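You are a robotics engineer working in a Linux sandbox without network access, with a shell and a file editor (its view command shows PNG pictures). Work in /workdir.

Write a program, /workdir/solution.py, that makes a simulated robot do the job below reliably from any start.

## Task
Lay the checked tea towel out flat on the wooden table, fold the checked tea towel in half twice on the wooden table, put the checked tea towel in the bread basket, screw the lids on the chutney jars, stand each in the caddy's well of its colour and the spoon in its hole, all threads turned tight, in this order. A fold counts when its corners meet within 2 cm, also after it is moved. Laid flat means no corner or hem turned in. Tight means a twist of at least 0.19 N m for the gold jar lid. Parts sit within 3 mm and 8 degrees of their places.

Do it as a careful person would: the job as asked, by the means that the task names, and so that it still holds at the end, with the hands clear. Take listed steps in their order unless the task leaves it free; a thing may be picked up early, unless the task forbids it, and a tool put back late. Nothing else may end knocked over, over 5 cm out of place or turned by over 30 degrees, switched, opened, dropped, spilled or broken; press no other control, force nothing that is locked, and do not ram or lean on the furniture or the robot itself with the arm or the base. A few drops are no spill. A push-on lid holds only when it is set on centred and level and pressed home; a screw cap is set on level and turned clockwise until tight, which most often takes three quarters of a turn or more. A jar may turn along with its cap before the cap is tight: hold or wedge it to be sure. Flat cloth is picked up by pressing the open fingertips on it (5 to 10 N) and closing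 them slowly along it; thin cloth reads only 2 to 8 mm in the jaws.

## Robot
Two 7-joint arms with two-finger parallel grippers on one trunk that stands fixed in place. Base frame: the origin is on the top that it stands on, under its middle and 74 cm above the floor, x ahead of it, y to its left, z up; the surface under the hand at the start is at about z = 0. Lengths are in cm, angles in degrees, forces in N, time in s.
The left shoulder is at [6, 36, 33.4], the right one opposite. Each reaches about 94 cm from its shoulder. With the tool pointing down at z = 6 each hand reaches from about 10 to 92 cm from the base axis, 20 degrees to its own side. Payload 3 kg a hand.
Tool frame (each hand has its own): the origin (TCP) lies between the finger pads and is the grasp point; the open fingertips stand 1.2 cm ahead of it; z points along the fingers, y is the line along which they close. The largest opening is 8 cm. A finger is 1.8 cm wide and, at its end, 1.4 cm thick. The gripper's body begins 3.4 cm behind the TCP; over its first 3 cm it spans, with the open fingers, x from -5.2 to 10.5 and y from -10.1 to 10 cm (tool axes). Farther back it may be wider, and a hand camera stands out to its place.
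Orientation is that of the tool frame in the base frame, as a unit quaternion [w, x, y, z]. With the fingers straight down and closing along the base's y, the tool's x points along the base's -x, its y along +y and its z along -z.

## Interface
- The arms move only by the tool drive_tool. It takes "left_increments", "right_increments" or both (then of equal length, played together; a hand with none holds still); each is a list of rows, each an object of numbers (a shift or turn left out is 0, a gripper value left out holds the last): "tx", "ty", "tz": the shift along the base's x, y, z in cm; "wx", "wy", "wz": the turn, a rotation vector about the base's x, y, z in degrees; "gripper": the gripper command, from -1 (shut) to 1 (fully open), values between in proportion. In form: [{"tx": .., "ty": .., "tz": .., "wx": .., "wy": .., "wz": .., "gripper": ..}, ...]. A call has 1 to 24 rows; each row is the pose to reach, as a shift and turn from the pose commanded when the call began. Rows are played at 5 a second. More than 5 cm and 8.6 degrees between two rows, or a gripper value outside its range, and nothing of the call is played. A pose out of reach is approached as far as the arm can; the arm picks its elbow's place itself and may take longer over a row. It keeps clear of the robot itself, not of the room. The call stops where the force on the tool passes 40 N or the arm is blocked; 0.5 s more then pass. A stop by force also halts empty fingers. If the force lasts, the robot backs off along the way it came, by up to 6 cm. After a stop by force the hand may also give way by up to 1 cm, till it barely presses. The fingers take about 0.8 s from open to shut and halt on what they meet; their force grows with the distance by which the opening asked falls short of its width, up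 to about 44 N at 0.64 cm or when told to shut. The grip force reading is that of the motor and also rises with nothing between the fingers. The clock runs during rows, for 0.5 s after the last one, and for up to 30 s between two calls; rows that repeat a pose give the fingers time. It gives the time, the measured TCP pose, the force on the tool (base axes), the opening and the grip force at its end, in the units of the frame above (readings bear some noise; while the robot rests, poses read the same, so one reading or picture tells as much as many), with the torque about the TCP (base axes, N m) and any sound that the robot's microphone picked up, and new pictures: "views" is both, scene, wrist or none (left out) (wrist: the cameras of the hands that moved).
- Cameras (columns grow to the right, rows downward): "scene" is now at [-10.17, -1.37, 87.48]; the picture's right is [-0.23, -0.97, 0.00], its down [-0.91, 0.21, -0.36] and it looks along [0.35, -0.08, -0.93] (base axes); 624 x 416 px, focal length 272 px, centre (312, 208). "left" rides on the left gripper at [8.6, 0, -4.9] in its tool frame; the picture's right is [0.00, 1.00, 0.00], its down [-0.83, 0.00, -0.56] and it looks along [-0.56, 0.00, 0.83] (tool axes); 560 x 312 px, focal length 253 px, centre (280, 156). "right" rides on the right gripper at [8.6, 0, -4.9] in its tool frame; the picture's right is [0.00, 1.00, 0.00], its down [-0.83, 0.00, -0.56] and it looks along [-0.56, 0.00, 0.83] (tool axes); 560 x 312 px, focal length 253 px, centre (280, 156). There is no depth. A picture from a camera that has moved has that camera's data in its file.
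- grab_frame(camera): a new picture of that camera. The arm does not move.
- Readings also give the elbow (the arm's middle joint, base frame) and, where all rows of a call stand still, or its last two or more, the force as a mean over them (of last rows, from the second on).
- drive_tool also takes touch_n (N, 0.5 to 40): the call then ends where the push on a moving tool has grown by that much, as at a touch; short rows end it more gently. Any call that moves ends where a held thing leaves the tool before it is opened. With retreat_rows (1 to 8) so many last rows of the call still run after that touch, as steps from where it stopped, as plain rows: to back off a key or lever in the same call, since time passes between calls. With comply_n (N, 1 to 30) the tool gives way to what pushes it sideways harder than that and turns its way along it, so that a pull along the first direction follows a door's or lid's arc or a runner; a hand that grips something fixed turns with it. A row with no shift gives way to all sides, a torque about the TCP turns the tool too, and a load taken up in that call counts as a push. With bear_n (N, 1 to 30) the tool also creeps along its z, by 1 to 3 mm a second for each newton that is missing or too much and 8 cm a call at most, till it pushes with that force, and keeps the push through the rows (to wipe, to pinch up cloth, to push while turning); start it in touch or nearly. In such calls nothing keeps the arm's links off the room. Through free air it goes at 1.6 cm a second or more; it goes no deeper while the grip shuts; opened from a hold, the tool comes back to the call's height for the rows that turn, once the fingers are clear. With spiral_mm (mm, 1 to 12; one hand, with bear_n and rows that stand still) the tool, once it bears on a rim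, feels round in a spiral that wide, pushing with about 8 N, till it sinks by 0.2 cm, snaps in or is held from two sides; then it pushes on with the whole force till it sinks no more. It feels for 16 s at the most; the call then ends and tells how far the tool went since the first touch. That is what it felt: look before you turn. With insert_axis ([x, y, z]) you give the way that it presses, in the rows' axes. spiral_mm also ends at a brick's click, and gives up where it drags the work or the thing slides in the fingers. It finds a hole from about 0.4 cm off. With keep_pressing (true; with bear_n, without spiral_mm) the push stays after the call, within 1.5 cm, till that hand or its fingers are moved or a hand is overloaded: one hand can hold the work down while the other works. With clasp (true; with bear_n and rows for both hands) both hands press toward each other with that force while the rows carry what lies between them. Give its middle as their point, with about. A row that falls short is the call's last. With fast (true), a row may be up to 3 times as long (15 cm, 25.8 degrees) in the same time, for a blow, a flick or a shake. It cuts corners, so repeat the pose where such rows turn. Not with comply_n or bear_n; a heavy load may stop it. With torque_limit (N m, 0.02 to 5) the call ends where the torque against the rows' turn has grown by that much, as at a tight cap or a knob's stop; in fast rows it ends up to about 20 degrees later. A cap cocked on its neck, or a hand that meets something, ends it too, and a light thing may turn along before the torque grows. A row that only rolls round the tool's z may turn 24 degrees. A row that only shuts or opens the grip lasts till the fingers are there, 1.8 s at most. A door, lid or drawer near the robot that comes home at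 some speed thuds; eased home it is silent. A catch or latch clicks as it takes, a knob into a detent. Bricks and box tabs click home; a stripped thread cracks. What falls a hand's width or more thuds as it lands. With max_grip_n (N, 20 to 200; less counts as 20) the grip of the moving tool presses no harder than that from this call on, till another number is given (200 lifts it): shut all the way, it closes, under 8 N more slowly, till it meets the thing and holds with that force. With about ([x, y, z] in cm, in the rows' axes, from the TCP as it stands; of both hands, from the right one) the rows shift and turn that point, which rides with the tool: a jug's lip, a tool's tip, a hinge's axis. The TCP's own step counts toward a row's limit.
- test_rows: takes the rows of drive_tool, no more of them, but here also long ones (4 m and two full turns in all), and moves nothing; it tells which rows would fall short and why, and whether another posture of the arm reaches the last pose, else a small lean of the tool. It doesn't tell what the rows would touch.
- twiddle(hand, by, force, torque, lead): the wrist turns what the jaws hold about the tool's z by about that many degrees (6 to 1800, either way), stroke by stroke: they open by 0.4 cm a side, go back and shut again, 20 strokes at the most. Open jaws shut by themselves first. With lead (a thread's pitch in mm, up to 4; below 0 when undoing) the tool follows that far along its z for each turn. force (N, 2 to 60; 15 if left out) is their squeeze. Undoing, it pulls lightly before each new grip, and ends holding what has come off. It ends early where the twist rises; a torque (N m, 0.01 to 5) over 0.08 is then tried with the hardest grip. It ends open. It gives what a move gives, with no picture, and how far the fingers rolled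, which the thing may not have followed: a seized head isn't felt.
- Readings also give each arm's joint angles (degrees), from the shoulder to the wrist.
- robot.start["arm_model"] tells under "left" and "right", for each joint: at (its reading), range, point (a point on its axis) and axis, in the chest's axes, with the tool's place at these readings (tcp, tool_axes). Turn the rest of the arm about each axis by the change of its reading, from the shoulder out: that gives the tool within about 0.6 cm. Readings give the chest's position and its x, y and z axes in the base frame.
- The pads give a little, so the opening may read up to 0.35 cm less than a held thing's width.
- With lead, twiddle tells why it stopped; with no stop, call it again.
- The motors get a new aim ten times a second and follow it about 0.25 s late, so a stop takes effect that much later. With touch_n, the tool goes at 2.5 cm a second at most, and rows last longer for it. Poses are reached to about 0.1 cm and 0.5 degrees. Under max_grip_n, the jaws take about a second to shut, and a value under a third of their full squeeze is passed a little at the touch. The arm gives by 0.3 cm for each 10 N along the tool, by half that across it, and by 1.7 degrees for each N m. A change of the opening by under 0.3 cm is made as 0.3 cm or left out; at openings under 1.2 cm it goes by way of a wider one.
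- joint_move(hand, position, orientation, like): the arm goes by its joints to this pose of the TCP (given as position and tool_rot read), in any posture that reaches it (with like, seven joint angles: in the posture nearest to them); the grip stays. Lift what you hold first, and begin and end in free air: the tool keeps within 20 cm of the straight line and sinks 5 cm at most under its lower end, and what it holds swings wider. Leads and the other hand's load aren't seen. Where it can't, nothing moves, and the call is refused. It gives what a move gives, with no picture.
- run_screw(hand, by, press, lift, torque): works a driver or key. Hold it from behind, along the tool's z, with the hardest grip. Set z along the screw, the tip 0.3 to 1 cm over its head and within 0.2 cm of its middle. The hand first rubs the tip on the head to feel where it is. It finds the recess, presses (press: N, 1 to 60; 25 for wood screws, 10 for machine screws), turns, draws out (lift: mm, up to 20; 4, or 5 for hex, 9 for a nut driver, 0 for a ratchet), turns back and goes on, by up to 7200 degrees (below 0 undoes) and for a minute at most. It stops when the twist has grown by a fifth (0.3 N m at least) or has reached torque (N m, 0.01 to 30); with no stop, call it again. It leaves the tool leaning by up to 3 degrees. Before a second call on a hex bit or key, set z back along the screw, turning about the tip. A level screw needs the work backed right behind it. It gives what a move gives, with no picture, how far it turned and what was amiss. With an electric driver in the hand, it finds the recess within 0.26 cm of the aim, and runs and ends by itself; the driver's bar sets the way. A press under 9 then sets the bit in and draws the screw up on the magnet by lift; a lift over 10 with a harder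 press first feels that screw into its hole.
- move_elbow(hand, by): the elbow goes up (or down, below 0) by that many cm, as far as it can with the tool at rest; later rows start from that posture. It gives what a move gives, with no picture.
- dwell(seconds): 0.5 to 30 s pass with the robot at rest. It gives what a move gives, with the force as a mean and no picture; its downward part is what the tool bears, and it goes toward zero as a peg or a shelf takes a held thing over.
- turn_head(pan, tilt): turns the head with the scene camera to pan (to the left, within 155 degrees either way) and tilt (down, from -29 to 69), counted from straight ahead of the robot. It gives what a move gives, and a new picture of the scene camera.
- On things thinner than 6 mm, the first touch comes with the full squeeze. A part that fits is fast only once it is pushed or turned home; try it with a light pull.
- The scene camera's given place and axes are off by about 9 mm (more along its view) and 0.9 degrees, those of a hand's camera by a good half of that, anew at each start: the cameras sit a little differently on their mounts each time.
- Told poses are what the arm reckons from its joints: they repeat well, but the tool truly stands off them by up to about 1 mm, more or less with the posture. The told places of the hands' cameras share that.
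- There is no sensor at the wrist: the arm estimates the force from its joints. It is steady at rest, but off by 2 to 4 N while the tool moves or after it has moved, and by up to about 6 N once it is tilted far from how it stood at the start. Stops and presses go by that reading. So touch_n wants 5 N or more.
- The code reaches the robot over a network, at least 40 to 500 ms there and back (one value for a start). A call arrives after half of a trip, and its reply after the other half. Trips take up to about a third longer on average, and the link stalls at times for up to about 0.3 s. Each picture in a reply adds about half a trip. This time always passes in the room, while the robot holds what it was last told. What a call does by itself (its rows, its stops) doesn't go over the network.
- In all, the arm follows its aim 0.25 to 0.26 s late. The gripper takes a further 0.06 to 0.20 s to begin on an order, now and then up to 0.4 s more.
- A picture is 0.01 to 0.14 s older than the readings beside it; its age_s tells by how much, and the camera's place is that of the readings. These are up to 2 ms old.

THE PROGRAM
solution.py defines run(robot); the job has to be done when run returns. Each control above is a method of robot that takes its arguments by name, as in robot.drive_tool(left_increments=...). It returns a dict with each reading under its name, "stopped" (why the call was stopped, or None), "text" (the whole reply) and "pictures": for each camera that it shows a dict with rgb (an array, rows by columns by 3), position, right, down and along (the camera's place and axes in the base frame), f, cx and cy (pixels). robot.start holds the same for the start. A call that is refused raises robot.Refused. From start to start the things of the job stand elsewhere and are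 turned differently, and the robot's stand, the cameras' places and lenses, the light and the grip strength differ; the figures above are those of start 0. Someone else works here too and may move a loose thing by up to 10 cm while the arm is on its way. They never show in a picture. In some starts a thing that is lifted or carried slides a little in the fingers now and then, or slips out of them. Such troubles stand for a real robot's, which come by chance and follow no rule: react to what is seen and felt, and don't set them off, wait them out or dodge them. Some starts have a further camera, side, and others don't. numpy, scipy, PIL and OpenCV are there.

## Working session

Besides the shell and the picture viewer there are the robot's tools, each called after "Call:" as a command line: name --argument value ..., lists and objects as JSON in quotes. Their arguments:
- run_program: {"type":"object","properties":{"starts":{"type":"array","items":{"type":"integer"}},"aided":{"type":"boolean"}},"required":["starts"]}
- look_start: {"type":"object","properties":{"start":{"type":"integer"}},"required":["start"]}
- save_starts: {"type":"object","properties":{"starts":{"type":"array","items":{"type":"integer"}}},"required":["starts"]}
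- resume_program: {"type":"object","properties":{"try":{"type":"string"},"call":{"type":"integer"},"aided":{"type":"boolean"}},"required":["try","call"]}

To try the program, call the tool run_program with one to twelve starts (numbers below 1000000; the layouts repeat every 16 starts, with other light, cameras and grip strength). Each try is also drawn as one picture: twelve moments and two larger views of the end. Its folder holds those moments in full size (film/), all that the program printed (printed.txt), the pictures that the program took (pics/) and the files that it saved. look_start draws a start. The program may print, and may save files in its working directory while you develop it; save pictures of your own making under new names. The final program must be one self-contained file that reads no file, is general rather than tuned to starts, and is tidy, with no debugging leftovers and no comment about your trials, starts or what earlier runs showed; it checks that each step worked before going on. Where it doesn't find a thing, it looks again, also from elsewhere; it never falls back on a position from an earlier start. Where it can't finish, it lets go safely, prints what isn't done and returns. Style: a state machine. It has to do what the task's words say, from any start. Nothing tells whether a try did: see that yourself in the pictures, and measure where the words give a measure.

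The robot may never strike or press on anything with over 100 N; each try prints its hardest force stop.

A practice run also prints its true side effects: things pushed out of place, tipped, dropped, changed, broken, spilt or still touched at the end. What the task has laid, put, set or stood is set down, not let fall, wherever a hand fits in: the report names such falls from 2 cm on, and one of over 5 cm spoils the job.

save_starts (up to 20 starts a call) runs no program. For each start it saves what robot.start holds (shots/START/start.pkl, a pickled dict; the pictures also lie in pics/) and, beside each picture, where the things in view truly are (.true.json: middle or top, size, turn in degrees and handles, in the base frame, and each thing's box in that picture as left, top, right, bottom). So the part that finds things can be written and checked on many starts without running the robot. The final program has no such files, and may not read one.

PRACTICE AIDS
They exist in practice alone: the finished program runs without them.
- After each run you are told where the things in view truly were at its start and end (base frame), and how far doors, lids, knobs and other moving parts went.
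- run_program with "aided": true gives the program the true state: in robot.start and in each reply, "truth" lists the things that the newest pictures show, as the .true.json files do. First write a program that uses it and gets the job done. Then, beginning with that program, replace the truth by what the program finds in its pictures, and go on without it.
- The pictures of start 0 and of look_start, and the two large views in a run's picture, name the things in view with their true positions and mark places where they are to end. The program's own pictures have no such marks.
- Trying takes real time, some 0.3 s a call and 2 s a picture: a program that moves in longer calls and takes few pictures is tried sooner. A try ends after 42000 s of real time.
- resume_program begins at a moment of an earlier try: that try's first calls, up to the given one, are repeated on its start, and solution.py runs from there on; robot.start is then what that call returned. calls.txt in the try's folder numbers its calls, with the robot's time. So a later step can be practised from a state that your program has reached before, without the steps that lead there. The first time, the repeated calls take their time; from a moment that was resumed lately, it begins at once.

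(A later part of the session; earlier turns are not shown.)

View /tmp/m.png

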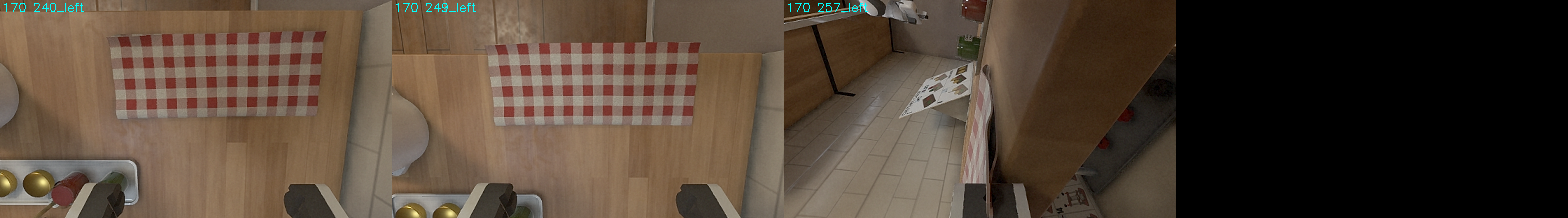

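```bash
cd /workdir && ls && wc -l src/*.py && cat dev/resume.txt && ls runs 2>/dev/null | tail -5
```

```text
__pycache__
dev
old
pics
runs
shots
solution.py
src
start0
summ.py
  192 src/a_base.py
   97 src/b_view.py
  202 src/c_parts.py
  183 src/d_towel.py
   36 src/e_basket.py
  187 src/f_robot.py
  585 src/g_towel.py
  397 src/h_jars.py
   38 src/z_main.py
 1917 total
159_start37 2 1 193 until(T,'take_corners');T.straighten();until(T,'end')
166_start37
167_start37
168_start37
169_start37
170_start37
```

```bash
cd /workdir && cat src/g_towel.py
```

```text
# ---------------------------------------------------------------- the towel

CLEAR_AREA = vec(57.0, 29.2)  # the middle of the free part of the table that both hands reach
HANG_HEIGHT = 53.0
EDGE_INSET, EDGE_OPENING = 3.9, 4.5  # how far inside an edge the inner finger is set, and the jaws' opening
CRUMPLED, FLAT, HALVED, QUARTERED, IN_BASKET = range(5)
SIZE = {FLAT: (WIDTH, LENGTH), HALVED: (WIDTH / 2 + 0.5, LENGTH + 0.3), QUARTERED: (WIDTH / 2 + 0.6, LENGTH / 2 + 0.6)}
TOLERANCE = {FLAT: 1.6, HALVED: 2.2, QUARTERED: 2.2}  # how far the outline may stray before a stage counts as lost
LAYERS = {FLAT: 1, HALVED: 2, QUARTERED: 4}
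TABLE_EDGE, OVERHANG = 50.4, 2.7  # the table's left edge, and how far cloth stands over it without drooping
PLACE = {FLAT: vec(59.5, 29.8), HALVED: vec(46.0, TABLE_EDGE + OVERHANG - 7.8), QUARTERED: vec(55.5, TABLE_EDGE + OVERHANG - 7.8)}
LEEWAY = {FLAT: (0.7, 0.9, 4.0), HALVED: (1.5, 0.4, 1.5), QUARTERED: (3.0, 0.7, 4.0)}  # in x, y and yaw
FLAP = 4.3  # how much cloth a fold takes into the jaws
HOLD = 1.6  # how far from their ends corners are gripped by the faces
TURN_OVER = [(-0.9, 0.3, -85, -60), (-0.6, 0.65, -90, -35), (-0.1, 0.88, -100, -15), (0.4, 0.75, -100, -10),
             (0.75, 0.45, -100, 0), (0.93, 0.22, -90, 30), (1.0, 0.13, -90, 80)]  # ahead and up from the crease, lean, roll
GIVING, TAKING = pose((37, -14), 29, -60, 55), pose((38.15, -16.0), 27.2, -60, -60)
INTO_BASKET = [(23, 27, -45, -56, 0), (23, 24.5, -45, -56, 0), (18, 20, -45, -56, -10), (11.5, 13.5, -55, -48, -20),
               (5, 8, -70, -32, -22), (1.5, 5.3, -82, -20, -19), (0, 4.4, -87, -15, -17)]  # way still to go, z, yaw, lean, roll


def abreast(span, stations):
    """Paths for both hands side by side along y, from stations (x, y of the middle, z, tilt toward +x, lean).

    The lean tips the right hand, and with it its camera, over the towel and away from what stands beside it.
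    """
    return {"left": [pose((x, y + span / 2), z, -90, 0, tilt) for x, y, z, tilt, _ in stations],
            "right": [pose((x, y - span / 2), z, 90, -lean, -tilt) for x, y, z, tilt, lean in stations]}


def hanging_from(xy, z=HANG_HEIGHT):
    """The left hand's pose for holding the towel up over a place, leaning outward to keep the wrist low."""
    return pose(xy, z, heading(np.asarray(xy) - SHOULDER["left"]), 50 * z / HANG_HEIGHT)


def across_corner(corner, opening):
    """The grasp that closes across a corner's axis, with both fingers on the cloth."""
    return pose(corner.xy + (opening - 1.2) * toward(corner.inward), 0, corner.inward)


def along_edge(corner, side, offset=2.0):
    """The grasp that gathers an edge next to its corner; `side` is 1 for the corner's left edge, -1 for its right."""
    along, inward = corner.inward + 45 * side, corner.inward - 45 * side
    return pose(corner.xy + offset * toward(along) + (EDGE_INSET - EDGE_OPENING / 2) * toward(inward), 0, along)


def near_grasp(hand, corner):
    """The grasp at this hand's end of an edge that faces the robot."""
    return along_edge(corner, 1 if hand == "right" else -1)


class FoldPlan(NamedTuple):
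    """How one of the two folds is made."""
    length: float  # from the edge that is taken to the one that stays
    breadth: float
    holds: dict  # for each hand: how far left of the middle it holds, its lean, and a factor on its heights
    top: float  # the lift to this height draws the edge that stays within reach,
    far: float  # about so far from where the other one lay; the more cloth the jaws have taken, the nearer it comes
    swerve: float  # how far to the left the hands go as they lift
    loop: float  # how much more cloth the crease takes up than in a single layer
    drift: float  # how far to the right the upper half spreads as it is laid down


FOLD_PLANS = {
    FLAT: FoldPlan(WIDTH, LENGTH, {"left": (18.5, 0, 0.96), "right": (-17.5, -15, 1.0)}, 18.5, 20.1, 0.0, 0.0, 0.0),
    HALVED: FoldPlan(LENGTH, 15.45, {"left": (-6.4, 22, 1.0), "right": (6.2, 14, 1.0)}, 26.5, 21.1, 2.5, 0.6, 0.6)}


class Fold:
    """Places the hands for a fold. Distances count from `origin` along `way`, toward the edge that stays."""

    def __init__(self, origin, way, plan):
        self.origin, self.way, self.holds = origin, way, plan.holds

    def point(self, along, left=0.0):
        return self.origin + np.multiply.outer(along, self.way) + np.multiply.outer(left, left_of(self.way))

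    def pose(self, hand, along, z, aside=0.0):
        side, lean, factor = self.holds[hand]
        xy = self.point(along, side + aside)
        return pose(xy, factor * z, nearest_turn(heading(-side * left_of(self.way)), mid_yaw(hand, xy)), lean)

    def paths(self, stations):
        return {hand: [self.pose(hand, *station) for station in stations] for hand in HANDS}


class TowelWork:
    """States for the towel. Each one returns the state that follows.

    The towel is hung from one corner to find the opposite one, stretched between these two to bring
    out a third, and spread from a long edge. Both hands fold it, and the right one trails it into the basket.
    """

    def __init__(self, worker):
        self.worker = worker
        self.stage = CRUMPLED
        self.towel = None
        self.box = None
        self.basket = None
        self.laid = False  # whether the towel lies as `lay_flat` left it
        overview = Towel(View(worker.reading["pictures"]["scene"], Lens()), vec(37, -20), 55, last_row=np.inf)
        self.place = overview.centre if overview.found else CLEAR_AREA  # where the towel was last seen

    def undone(self):
        return ["laying the towel flat", "folding the towel once", "folding the towel again",
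                "putting the towel in the basket"][self.stage:]

    # ---- looking

    def look(self, hand, xy, height, reach=32.0):
        """The towel as seen from above a place."""
        yaws = [0.0] if norm(xy - CLEAR_AREA) < 1 else heading(xy - SHOULDER[hand]) + vec(0, -40, 40)
        self.worker.travel(hand, [view_pose(xy - height * math.tan(math.radians(27.5 + lean)) * toward(yaw), height, yaw, lean)
                                  for lean in (-18.5, -5, 10) for yaw in yaws], over=14.0)
        return Towel(self.worker.view(hand), xy, reach)

    def look_over(self, xy):
        """The towel as seen over a place by the hand on that side, with the other one out of the way."""
        if xy[1] < -34:
            self.worker.park("left")
            return Towel(self.worker.look_down("right", xy, 42, -26.0, over=22.0), xy)
        self.worker.park("right")
        if xy[1] > 36 and self.stage > FLAT:
            return Towel(self.worker.look_down("left", xy, 36, -26.0, yaws=(90, 70)), xy)
        return self.look("left", CLEAR_AREA if norm(xy - CLEAR_AREA) < 12 else xy, 47 if xy[1] > 0 else 38)

    def find_towel(self):
        """Looks from one place after another till a picture shows all of the towel."""
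        places = [self.place, CLEAR_AREA, vec(35, 0), vec(28, -22), vec(35, -55), vec(30, 30)]
        for _ in range(9):
            xy = places.pop(0)
            with contextlib.suppress(OutOfReach):
                towel = self.look_over(xy)
                if towel.found and towel.area > 60:
                    self.towel, self.place = towel, towel.centre
                    if towel.whole or norm(towel.centre - xy) < 3:
                        return towel
                    places.insert(0, towel.centre)
            places.append(xy)
        raise Setback("the towel is not to be seen")

    def look_at_basket(self):
        """Looks down from one place after another till the basket is seen from above; returns that view."""
        places = [vec(25, -55), vec(30, -75), vec(30, -30), vec(50, -70)]
        places = places if self.basket is None else [self.basket.centre] + places
        while places:
            xy = places.pop(0)
            with contextlib.suppress(OutOfReach):
                view = self.worker.look_down("right", xy, 42, -26.0, over=22.0)
                self.basket = find_basket(view, xy, 22)
                if self.basket is not None:
                    return view
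        raise Setback("the basket is not to be seen")

    def look_close(self, hand):
        """The towel as the hand sees it from over its grasp; it has to lie where it was seen before."""
        here = self.worker.pose(hand)[:2]
        towel = Towel(self.worker.view(hand), here, 16.0)
        if towel.found:
            expected = self.towel.rim[towel.grid.at(towel.in_sight, self.towel.rim) > 0.9]
            gaps = np.linalg.norm(expected[::3, None] - towel.outline[::3], axis=2).min(axis=1)
            if len(gaps) and np.percentile(gaps, 60) < 1.2:
                return towel
        raise Setback("the towel is no longer where it was")

    def confirm(self, hand, corner):
        """The same corner as the hand's camera sees it from close by."""
        return next((seen for seen in self.look_close(hand).corners() if norm(seen.xy - corner.xy) < 2.0), corner)

    def misfit(self, stage):
        """How far the towel's outline is from the rectangle that it makes at this stage."""
        self.box, stray = self.towel.rectangle()
        size = vec(self.box.depth, self.box.breadth)
        return max(stray, *np.abs((size if stage == FLAT else np.sort(size)) - SIZE[stage]))

    def way_back(self):
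        """The shift in x and y and the turn that bring the towel to the place for its next step."""
        return np.r_[PLACE[self.stage] - self.box.centre, -self.box.yaw]

    def near_edge(self):
        """The true corners of a long edge that faces the robot, one for each hand, or None."""
        for right, left in itertools.permutations(self.towel.corners(0.55), 2):
            along = heading(left.xy - right.xy)
            turns = (nearest_turn(right.inward - along + 45, 0), nearest_turn(left.inward - along + 135, 0))
            if LENGTH - 3.5 < norm(left.xy - right.xy) < LENGTH + 1 and abs(along - 90) < 30 and max(map(abs, turns)) < 33:
                return {"left": left, "right": right}
        return None

    def free_corner(self, hand):
        """A corner of the towel, or else one of its tips, that this hand can pinch; or None.

        Hung from a corner whose long edge is its right one, the towel later shows a long edge uppermost.
        """
        towel = self.towel
        tips = [towel.tip(toward(heading(vec(55, 10) - towel.centre) + turn)) for turn in (0, 60, -60, 120, -120, 180)]
        return next((corner for corner in sorted(towel.corners(0.6), key=towel.long_side) + tips
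                     if norm(corner.xy - SHOULDER[hand]) > 42 and self.placed(hand, across_corner(corner, 5.0)) is not None), None)

    # ---- handling

    def placed(self, hand, grasp):
        """The grasp within the wrist's range, leant and turned as little as keeps the hand clear; or None."""
        middle = mid_yaw(hand, grasp)
        yaws = np.clip(nearest_turn(grasp[3], middle) + vec(0, 15, -15, 30, -30), middle - YAW_RANGE, middle + YAW_RANGE)
        options = [pose(grasp, 1.3, yaw, lean) for yaw in yaws for lean in (0, -8, -15, -25)]
        return next((p for p in options if self.worker.is_free(p) and 33 < norm(p[:2] - SHOULDER[hand]) < 78), None)

    def hover(self, grasps, opening):
        """Brings the hands over their grasps; returns these as the hands can take them."""
        grasps = {hand: self.placed(hand, p) for hand, p in grasps.items()}
        if any(p is None for p in grasps.values()):
            raise Setback("there is no room for the hand at the towel")
        for hand in sorted(grasps):
            self.worker.travel(hand, at_height(grasps[hand], 13), over=13, opening=opening)
        return grasps

    def pinch_corner(self, hand, corner):
        """Pinches a corner across its axis, a little wider and farther in after each miss."""
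        for opening in (5.0, 5.5, 6.0):
            grasp = self.hover({hand: across_corner(corner, opening)}, opening)[hand]
            corner = self.confirm(hand, corner)
            if self.worker.pinch({hand: pose(across_corner(corner, opening), *grasp[2:])}, opening):
                return
        raise Setback("the towel's corner could not be pinched")

    def pinch_edges(self, corners, grasp_at):
        """Pinches next to these corners, given for each hand. A hand that misses tries again, wider."""
        grasps = self.hover({hand: grasp_at(hand, corner) for hand, corner in corners.items()}, EDGE_OPENING)
        grasps = {hand: pose(grasp_at(hand, self.confirm(hand, corners[hand])), *p[2:]) for hand, p in grasps.items()}
        for extra in (0.0, 0.5, 1.0):
            if self.worker.pinch(grasps, EDGE_OPENING + extra):
                return
            grasps = {hand: p for hand, p in grasps.items() if not self.worker.has_cloth(hand)}
        raise Setback("the towel could not be pinched")

    def span(self):
        return norm(self.worker.pose("left")[:2] - self.worker.pose("right")[:2])

    def tauten(self, longest):
        """Draws the left hand away from the right till the cloth pulls; returns how far apart they end."""
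        worker = self.worker
        left, right = worker.pose("left"), worker.pose("right")
        if not worker.move(left=pose((left[0], right[1] + longest), *left[2:]), step=0.4, opening=0, touch_n=6):
            worker.move(left=shifted(worker.pose("left"), (0, -1.0)), opening=0)
        worker.check_cloth(*HANDS)
        return self.span()

    def slide(self, xy, shift, layers, turn=0.0, yaw=None):
        """Presses the left hand's open fingertips on the towel here, draws it along and turns it."""
        worker = self.worker
        yaws = nearest_turn(heading(shift) if yaw is None else yaw, mid_yaw("left", xy) - turn / 2, 180) + vec(0, 30, -30, 60, -60, 90, -90)
        presses = [pose(xy, 0, yaw, 15 * math.cos(math.radians(yaw)) * (xy[0] > 60)) for yaw in yaws]
        presses = [at_height(p, contact_height(p, layers) - 0.3) for p in presses]
        press = next((p for p in presses if all(worker.is_free(shifted(p, k * shift, 0, k * turn), 8.0) for k in (0, 0.5, 1))), None)
        if press is None:
            raise Setback("there is no room for the hand at the towel")
        worker.travel("left", at_height(press, 3), over=12, opening=8.0)
        worker.move(left=press, step=0.3)
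        shares = np.linspace(0, 1, 1 + min(MAX_ROWS, math.ceil(norm(shift) / 0.7 + abs(turn) / 2)))[1:]
        worker.play({"left": [dict(zip(ROW_KEYS, vec(*(k * shift), 0, 0, 0, k * (2 - k) * turn))) for k in shares]})
        worker.lift("left", 10)
        self.place = self.place + shift

    def grip_overhang(self, grasp):
        """Takes all layers that stand over the table's edge by their faces. Drawing back as it closes combs their tips out."""
        worker = self.worker
        grasp = pose((grasp[0], TABLE_EDGE + FINGERTIP + 0.25), 0.1, *grasp[3:])
        worker.move(left=[pose(grasp, 22, grasp[3]), shifted(grasp, (0, 8), 11), shifted(grasp, (0, 5))], opening=6.5)
< truncated lines 271-319 >
...ew(hand), guess, breadth / 2 + 12, z=0.25, last_row=np.inf)
            if towel.found:
                points.append(towel.rim[np.abs((towel.rim - self.worker.pose(hand)[:2]) @ left_of(way)) < 19])
        return fit_end(np.concatenate(points), guess, way, breadth)

    def wipe_open(self, fold, flap, layers):
        """Lets go of a folded-over edge. The trailing finger catches its turned-back hem, lifts it over and presses it.

        A step gives that finger's place from where the cloth was pinned, its height over the cloth and the jaws' opening.
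        """
        back_off = [(-0.9, 1.3, 2.0), (-1.5, 1.3, 4.0), (-2.0, 1.3, 6.0)] + [(-2.2, 1.3, 8.0)] * 4
        stroke = [(-2.2, 0.6), (-2.2, 0.25), (-1.4, 0.2), (-0.6, 0.2), (0.2, 0.2), (0.9, 0.25), (1.6, 0.4), (2.3, 0.7),
                  (3.0, 0.95), (3.7, 0.9), (4.2, 0.6)] + [(FLAP, up) for up in (0.25, 0.0, -0.2, -0.28, 1.0, 3.0)]

        def at(hand, along, up, width):
            roll = np.interp(along, (0.2, 3.0), (4, 13))
            p = fold.pose(hand, along + np.interp(along, (0, FLAP), (-flap, -FLAP)) + width / 2, 0)
            slope = math.sin(math.radians(roll))
            z = contact_height(p, layers) + up + (width / 2 + 1.4) * slope
            return tipped(shifted(p, -FINGERTIP * slope * fold.way, z), fold.way, roll)

        for steps in (back_off, [(along, up, np.clip(6.3 - along, 2.7, 8.0)) for along, up in stroke]):
            self.worker.play_grips({hand: [self.worker.pose(hand)] + [at(hand, *step) for step in steps] for hand in HANDS},
                                   [step[2] for step in steps])
        self.worker.move(**{hand: shifted(self.worker.pose(hand), -3 * fold.way, 8) for hand in HANDS})

    def stroke_down(self, hand, press, stroke):
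        """Strokes a corner flat with shut fingers, and presses it at the stroke's end; `press` is at the level under it."""
        worker, press = self.worker, shifted(press, z=contact_height(press, LAYERS[self.stage]))
        worker.travel(hand, shifted(press, -stroke, 4), over=press[2] + 6, opening=0)
        worker.move(**{hand: [shifted(press, -stroke, 0.7), shifted(press, z=0.25)]}, step=1.0)
        worker.move(**{hand: [shifted(press, z=-0.25), shifted(press, z=0.4)]}, step=0.3)
        worker.lift(hand, 8)

    # ---- states

    def survey(self):
        """Looks at the towel and picks the step that brings it on from how it lies."""
        towel = self.find_towel()
        if self.stage == CRUMPLED or self.misfit(self.stage) > TOLERANCE[self.stage]:
            self.stage = FLAT if self.misfit(FLAT) < 1.0 and towel.evenness(self.box) > 0.78 else CRUMPLED
        if self.stage == HALVED and self.box.breadth > self.box.depth:
            return self.turn_strip
        if self.stage != CRUMPLED:
            if (np.abs(self.way_back()) > LEEWAY[self.stage]).any():
                return self.bring_back
            return {FLAT: self.fold_once, HALVED: self.fold_again, QUARTERED: self.take_corners}[self.stage]
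        if self.laid and self.misfit(FLAT) < 5.5 and self.box.point(self.box.depth / 2, 0)[0] < 72:
            return self.smooth
        edge = self.near_edge()
        if edge and not self.laid and all(self.placed(hand, near_grasp(hand, edge[hand])) is not None for hand in HANDS):
            return self.lay_flat
        return self.hang_from_corner

    def fetch(self):
        """Draws a towel that the left hand cannot reach toward the middle of the table."""
        worker = self.worker
        corner = self.free_corner("right")
        if corner is None:
            raise Setback("the towel lies out of reach")
        worker.park("left")
        self.pinch_corner("right", corner)
        held = worker.pose("right")
        worker.carry(right=[at_height(held, 14), pose((39, max(held[1], -30)), 16, 0), pose((41, 2), 4, 45)])
        worker.release(["right"])
        self.place = vec(38, -12)
        return self.survey

    def hang_from_corner(self):
        """Lifts the towel by one corner and trails it down, so that the opposite corner comes to lie at its end."""
        worker, towel = self.worker, self.towel
        corner = self.free_corner("left")
        if corner is None:
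            return self.fetch
        worker.park("right")
        self.pinch_corner("left", corner)
        start, held = vec(42, -14), worker.pose("left")
        over = np.clip(towel.centre, (34, -24), (49, 36))
        worker.carry(left=[at_height(held, 8), hanging_from((held[:2] + over) / 2, 26), hanging_from(over),
                           hanging_from((41, (over[1] + start[1]) / 2)), hanging_from(start)], step=4.0)
        self.place, self.laid = CLEAR_AREA, False
        worker.carry(left=[hanging_from((43, -8), 41), pose((47, 16), 27, -70, 20), pose((54, 51), 14, -90)], step=3.0)
        return self.stretch_diagonal

    def stretch_diagonal(self):
        """Takes the towel's end with the right hand and lays it down from its diagonal, the side corners trailing."""
        worker = self.worker
        self.towel = self.look("right", vec(49, 18), 32)
        if not self.towel.found:
            raise Setback("the towel's end is not to be seen")
        self.pinch_corner("right", self.towel.tip(vec(0, -1)))
        worker.carry(**abreast(32, [(48, 29, 18, 0, 0), (47, 24, 31, 0, 0)]))
        span = self.tauten(45)
        y = 8.0 + span / 2
        worker.carry(**abreast(span, [(56, y, 31, 25, 15), (71, y, 31, 55, 15)]), step=4.0)
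        paths = abreast(span, [(71, y, 25, 55, 20), (65, y, 21, 40, 20), (55, y, 12, 15, 15), (45, y, 4.5, 0, 5)])
        paths["left"].append(pose((41, 47), 3, -90))
        paths["right"].append(pose((40, 7), 3, 90))
        worker.carry(**paths, step=2.5)
        worker.release(["left"])
        return self.spread_from_edge

    def spread_from_edge(self):
        """Takes the other end of the long edge that the right hand holds, and spreads the towel from that edge.

        That edge has to lie uppermost, or the other half of the towel would hang over it.
        """
        worker = self.worker
        self.towel = towel = self.look("left", CLEAR_AREA, 47)
        held = worker.pose("right")[:2]
        corners = [corner for corner in towel.corners() if corner.xy[0] > held[0] + 8] if towel.found else []
        corner = max(corners, key=lambda corner: norm(corner.xy - held), default=None)
        if corner is None or not 28 < norm(corner.xy - held) < 40 or towel.skew(corner) > 5:
            worker.release(["right"])
            return self.survey
        self.pinch_edges({"left": corner}, lambda _, seen: shifted(along_edge(seen, -1, 1.3), yaw=180))

        def across(span, stations):
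            return {"left": [pose((x, y + span / 2), z, 0, 0.3 * lean, -25) for x, y, z, lean in stations],
                    "right": [pose((x, y - span / 2), z, 90 + lean / 2, lean) for x, y, z, lean in stations]}

        worker.carry(left=[at_height(worker.pose("left"), 8)], right=[pose((44, 10), 10, 90)])
        worker.carry(**across(29, [(48, 25, 22, 0), (44, 25, 35, -20)]))
        worker.carry(**across(self.tauten(32) - 1, [(39, 27.5, 35, -40), (39, 27.5, 34, -40)]))
        worker.call("dwell", seconds=2.0)  # from rest, a brisk start leaves the hem behind, so that it is not turned under
        worker.carry(left=[pose((48.5, 43), 26, 0, -12, -25), pose((57, 44), 18, 0, 5, -25), pose((64, 45), 9.5, 5, 15, -15),
                           pose((68, 45), 3.5, 10, 15)],
                     right=[pose((48.5, 12), 26, 70, -40), pose((55, 14), 17, 85, -30, -6), pose((61.5, 17), 9, 100, -18, -13),
                            pose((65, 18), 3.5, 115, -7, -20)], step=4.5)
        worker.release(HANDS)
        return self.survey

    def lay_flat(self):
        """Takes the clean near edge by both ends and lays the towel down toward the robot."""
        worker = self.worker
        self.pinch_edges(self.near_edge(), near_grasp)
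        span, y = LENGTH - 4.2, CLEAR_AREA[1]
        worker.carry(**abreast(min(span, self.span()), [(47, y, 18, 0, 0), (52, y, 33, 15, 15)]), step=4.0)
        worker.carry(**abreast(span, [(73, y, 33, 55, 15)]), step=3.0)
        worker.call("dwell", seconds=2.0)  # a hem that swings forward as it lands is turned under
        worker.carry(**abreast(span, [(73, y, 30.5, 55, 15), (69, y, 28, 50, 15), (65, y, 24.7, 40, 15)]), step=1.2)
        worker.carry(**abreast(span, [(57, y, 17, 20, 10), (46, y, 5, 0, 0), (42, y, 1.75, 0, 0)]), step=2.5)
        worker.play({hand: [{"tx": -w / 2, "gripper": gripper_value(w)} for w in (0, 1.25, 2.5, 2.5)] for hand in HANDS})
        worker.release(HANDS, 2.5)
        self.laid = True
        return self.survey

    def smooth(self):
        """Slides the towel by its far edge, which draws out what is tucked under at the near one."""
        self.slide(self.box.point(self.box.depth / 2 - 2.2, 0), 4.3 * self.box.ahead, 1)
        return self.survey

    def bring_back(self):
        """Slides the towel by its leading side to where the hands can work on it."""
        box, shift, turn = self.box, self.way_back()[:2], self.way_back()[2]
        if abs(turn) > LEEWAY[self.stage][2] and norm(shift) < 2.5:
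            shift = shift + (3.0, -2.0)  # cloth follows a small turn only while it slides
        shares = np.abs([unit(shift) @ box.ahead, unit(shift) @ box.left])
        room = (vec(box.depth, box.breadth) / 2 - np.maximum(3.5, 1.5 + 5.4 * shares[::-1])) / (shares + 1e-6)
        self.slide(box.centre + (room.min() * unit(shift) if self.stage == FLAT else 0), shift, LAYERS[self.stage], turn)
        return self.survey

    def fold_once(self):
        """Lays the near edge on the far one."""
        self.fold_over(self.box.ahead)
        return self.survey

    def turn_strip(self):
        """Turns the halved towel so that its open side faces the table's edge."""
        press = self.box.point(1.0, 2.3)
        self.slide(press, vec(49, 40) - press, 2, 93 - self.box.yaw, self.box.yaw - 20)
        return self.survey

    def fold_again(self):
        """Takes the near pair of corners where it stands over the table's edge, and turns it over onto the far pair."""
        worker, box, radius = self.worker, self.box, LENGTH / 2 - HOLD
        self.grip_overhang(pose(box.point(-radius, 6.5), 0, 90, -90, -80))
        crease = worker.pose("left")[:2] + (radius - 0.1) * box.ahead
        self.stage = CRUMPLED
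        worker.carry(left=[pose(crease + ahead * radius * box.ahead, up * radius, 90, lean, roll)
                           for ahead, up, lean, roll in TURN_OVER], step=2.0)
        self.let_go_outward()
        self.stage, self.place = QUARTERED, box.point(LENGTH / 4, 0)
        return self.survey

    def let_go_outward(self):
        """Opens the left hand upward at the table's edge, and draws the lower finger out."""
        worker, end = self.worker, self.worker.pose("left")
        widths = vec(0.8, 1.6, 2.4, 2.4)
        worker.play_grips({"left": [end] + [shifted(end, z=width / 2) for width in widths]}, widths)
        worker.move(left=[shifted(end, (0, 5), 1.2), pose((end[0] - 4, end[1] + 8), 14, 90, -90), pose((52, 50), 28)], step=3.0)

    def lift_by_corners(self):
        """Lifts the folded towel by the faces of all four corners."""
        self.grip_overhang(pose(self.box.corners()[2] - (HOLD + 0.3, 0), 0, -52, 52, -80))
        self.stage, held, inward = CRUMPLED, self.worker.pose("left")[:2], toward(-142)
        self.worker.carry(left=[pose(held + way * inward, z, -52, 52, roll)
                                for way, z, roll in ((0.5, 4, -60), (3, 11, -35), (8, 19, -12), (12, 27, 0))], step=2.5)
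        return held

    def straighten(self):
        """Hangs the folded towel from its corners and trails it down again, which evens out its layers."""
        end, inward = self.lift_by_corners(), toward(-142)
        self.worker.carry(left=[pose(end + way * inward, z, -52, 52, roll) for way, z, roll in
                                ((27, 28, 0), (27, 25, 0), (21, 20, -15), (13, 13, -35), (5, 6, -60), (1, 2.5, -75), (0, 0.8, -80))], step=2.0)
        end = self.worker.pose("left")
        self.worker.grip("left", 4.0)
        self.worker.move(left=[shifted(end, (0, 5)), shifted(end, (0, 8), 11), pose((52, 50), 28, -52)], step=3.0)
        self.stage = QUARTERED
        return self.survey

    def take_corners(self):
        self.lift_by_corners()
        return self.hand_over

    def hand_over(self):
        """The right hand grips the towel just below the corners."""
        worker, outward = self.worker, toward(GIVING[3])
        self.look_at_basket()
        worker.travel("right", shifted(TAKING, 12 * outward, 5), over=34, opening=7.0)
        worker.carry(left=GIVING)
        self.place = GIVING[:2]
        worker.move(right=TAKING, step=1.5)
        worker.shut_gently("right")
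        worker.grip("left", 3.0)
        worker.move(left=shifted(GIVING, -12 * outward, 8))
        worker.park("left")
        return self.put_in_basket

    def put_in_basket(self):
        """Lays the towel down along the basket's diagonal and lets go just over its floor."""
        worker, basket = self.worker, self.basket
        end, back = basket.point(7.6, 3.3), toward(basket.yaw - 135)
        path = [pose(end + distance * back, z, basket.yaw + yaw, lean, roll) for distance, z, yaw, lean, roll in INTO_BASKET]
        worker.carry(right=path[0])
        worker.call("dwell", seconds=1.5)
        self.place = basket.centre
        worker.carry(right=path[1:-1], step=2.0)
        worker.move(right=path[-1], step=0.5, opening=0, touch_n=10)
        worker.release(["right"], 3.0, 8.0)
        self.stage = QUARTERED
        return self.check_basket

    def check_basket(self):
        towel = Towel(self.look_at_basket(), self.basket.centre, z=BASKET_FLOOR + 1.0)
        if towel.found:
            self.place = towel.centre
            local = (towel.outline - self.basket.centre) @ np.array([self.basket.ahead, self.basket.left]).T
            if (np.abs(local) < (BASKET_LENGTH / 2, BASKET_WIDTH / 2)).all():
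                self.stage = IN_BASKET
                return None
        raise Setback("the towel does not lie inside the basket")

    def recover(self):
        """Lays down what the hands still hold, and gets them clear."""
        worker = self.worker
        holding = [hand for hand in HANDS if worker.has_cloth(hand) and worker.pose(hand)[2] > 10]
        for hand in HANDS:
            if hand not in holding:
                worker.release([hand])
                worker.park(hand)
        if holding:
            high = float(np.clip(max(worker.pose(hand)[2] for hand in holding), 12, 35))
            paths = abreast(float(np.clip(self.span(), 20, 28)), [(46, 27, high, 0, 0), (53, 27, 3.5, 0, 0)])
            worker.move(**{hand: paths[hand] for hand in holding}, step=3.0)
            self.place = CLEAR_AREA
            worker.release(holding)
```

```bash
cd /workdir && sed -n 262,325p src/g_towel.py; cat src/z_main.py
```

```text
        worker.play({"left": [dict(zip(ROW_KEYS, vec(*(k * shift), 0, 0, 0, k * (2 - k) * turn))) for k in shares]})
        worker.lift("left", 10)
        self.place = self.place + shift

    def grip_overhang(self, grasp):
        """Takes all layers that stand over the table's edge by their faces. Drawing back as it closes combs their tips out."""
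        worker = self.worker
        grasp = pose((grasp[0], TABLE_EDGE + FINGERTIP + 0.25), 0.1, *grasp[3:])
        worker.move(left=[pose(grasp, 22, grasp[3]), shifted(grasp, (0, 8), 11), shifted(grasp, (0, 5))], opening=6.5)
        worker.move(left=grasp, step=1.0, touch_n=8)
        worker.shut_gently("left", vec(0, 0.5, 0.4))

    def fold_over(self, way):
        """Takes the edge from which `way` points into the towel, and lays it on the opposite one."""
        worker, stage, plan = self.worker, self.stage, FOLD_PLANS[self.stage]
        half, swerve = plan.length / 2, plan.swerve
        fold = Fold(self.box.centre - half * way, way, plan)
        self.take_edge(fold)
        self.stage = CRUMPLED
        worker.carry(**fold.paths([(FLAP, 8, 0.3 * swerve), (2.5, 0.6 * plan.top, swerve), (2.0, plan.top, swerve)]), step=2.5)
        worker.carry(**fold.paths([(plan.far - half, plan.top - 4.0, swerve)]), step=2.0)
        edge, way = self.far_edge(fold.point(plan.far), way, plan.breadth)
        flap = FLAP + float(np.clip(0.8 * (fold.point(plan.far) - edge) @ fold.way, -1.5, 1.5))
        fold, radius = Fold(edge + plan.drift * left_of(way), way, plan), half - flap - plan.loop
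        arc = [(along * radius - half, FINGERTIP + up * radius) for along, up in ((0.12, 1.14), (0.43, 0.94), (0.78, 0.48))]
        worker.carry(**fold.paths(arc + [(-flap - 0.9, 4.4), (-flap - 0.2, 3.1)]), step=2.0)
        self.wipe_open(fold, flap, 2 * LAYERS[stage])
        self.stage, self.place = stage + 1, fold.point(-half / 2)
        worker.park("right")
        self.stroke_down("left", pose(fold.point(-1.0, 1.0 - plan.breadth / 2), 0, heading(way) - 90), 2.5 * way)

    def take_edge(self, fold):
        """Scoops up all layers next to both ends of the edge that is to be folded over."""
        worker, missing = self.worker, HANDS
        if not all(worker.is_free(fold.pose(hand, FLAP - 2.75, FINGERTIP)) for hand in HANDS):
            raise Setback("there is no room for the hands at the towel")
        for hand, z in zip(HANDS, (13, 8)):
            worker.travel(hand, fold.pose(hand, FLAP - 2.75, z), over=z + 2, opening=5.5)
        self.look_close("left")
        for _ in range(3):
            worker.scoop({hand: fold.pose(hand, FLAP, 0) for hand in missing}, -fold.way, 5.5, LAYERS[self.stage])
            missing = [hand for hand in missing if not worker.has_cloth(hand) or self.left_lying(hand, fold)]
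            if not missing:
                return
        raise Setback("the pinch did not take all layers")

    def left_lying(self, hand, fold):
        """Tells whether cloth still lies on the table where this hand has scooped it up."""
        view, (along, left) = self.worker.view(hand), np.meshgrid(np.linspace(1.0, 2.4, 6), np.linspace(-0.8, 0.8, 6))
        inside, outside = (woodiness(*view.tint(view.sample(fold.point(along - back, left + fold.holds[hand][0]), PLY)))
                           for back in (0, 4))
        return np.mean(inside < np.median(outside) - 0.12) > 0.25

    def far_edge(self, guess, way, breadth):
        """The middle of the edge that trails on the table, and the way toward it; each camera gives what is near it."""
        points = [np.empty((0, 2))]
        for hand in HANDS:
            towel = Towel(self.worker.view(hand), guess, breadth / 2 + 12, z=0.25, last_row=np.inf)
            if towel.found:
                points.append(towel.rim[np.abs((towel.rim - self.worker.pose(hand)[:2]) @ left_of(way)) < 19])
        return fit_end(np.concatenate(points), guess, way, breadth)

    def wipe_open(self, fold, flap, layers):
        """Lets go of a folded-over edge. The trailing finger catches its turned-back hem, lifts it over and presses it.


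# ---------------------------------------------------------------- the state machine

def work_through(work, state, restart, patience):
    """Runs states till one returns None. After a setback it recovers and goes on from `restart`."""
    for _ in range(patience):
        try:
            state = state()
        except Setback as setback:
            print(f"{state.__name__}: {setback}")
            with contextlib.suppress(Setback):
                work.recover()
            state = restart
        if state is None:
            return True
    return False


def run(robot):
    worker = Worker(robot)
    towel, jars = TowelWork(worker), JarWork(worker)

    def get_ready():
        jars.calibrate_cameras()
        jars.search("left", jars.take_stock, "a jar, a lid or the caddy")
        worker.posts = [(*xy, *size) for xy in jars.jars.values() for size in ((5.0, 2.7), (2.7, 5.7))]

    for work, state, patience in ((jars, get_ready, 4), (towel, towel.survey, 70), (jars, jars.choose_step, 40)):
        if not work_through(work, state, state, patience):
            with contextlib.suppress(Setback):
                work.recover()
            break
    for hand in HANDS:
        with contextlib.suppress(Setback):
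            worker.park(hand)
    undone = towel.undone() + jars.undone()
    print("Not done: " + "; ".join(undone) + "." if undone else "The job is done.")
```

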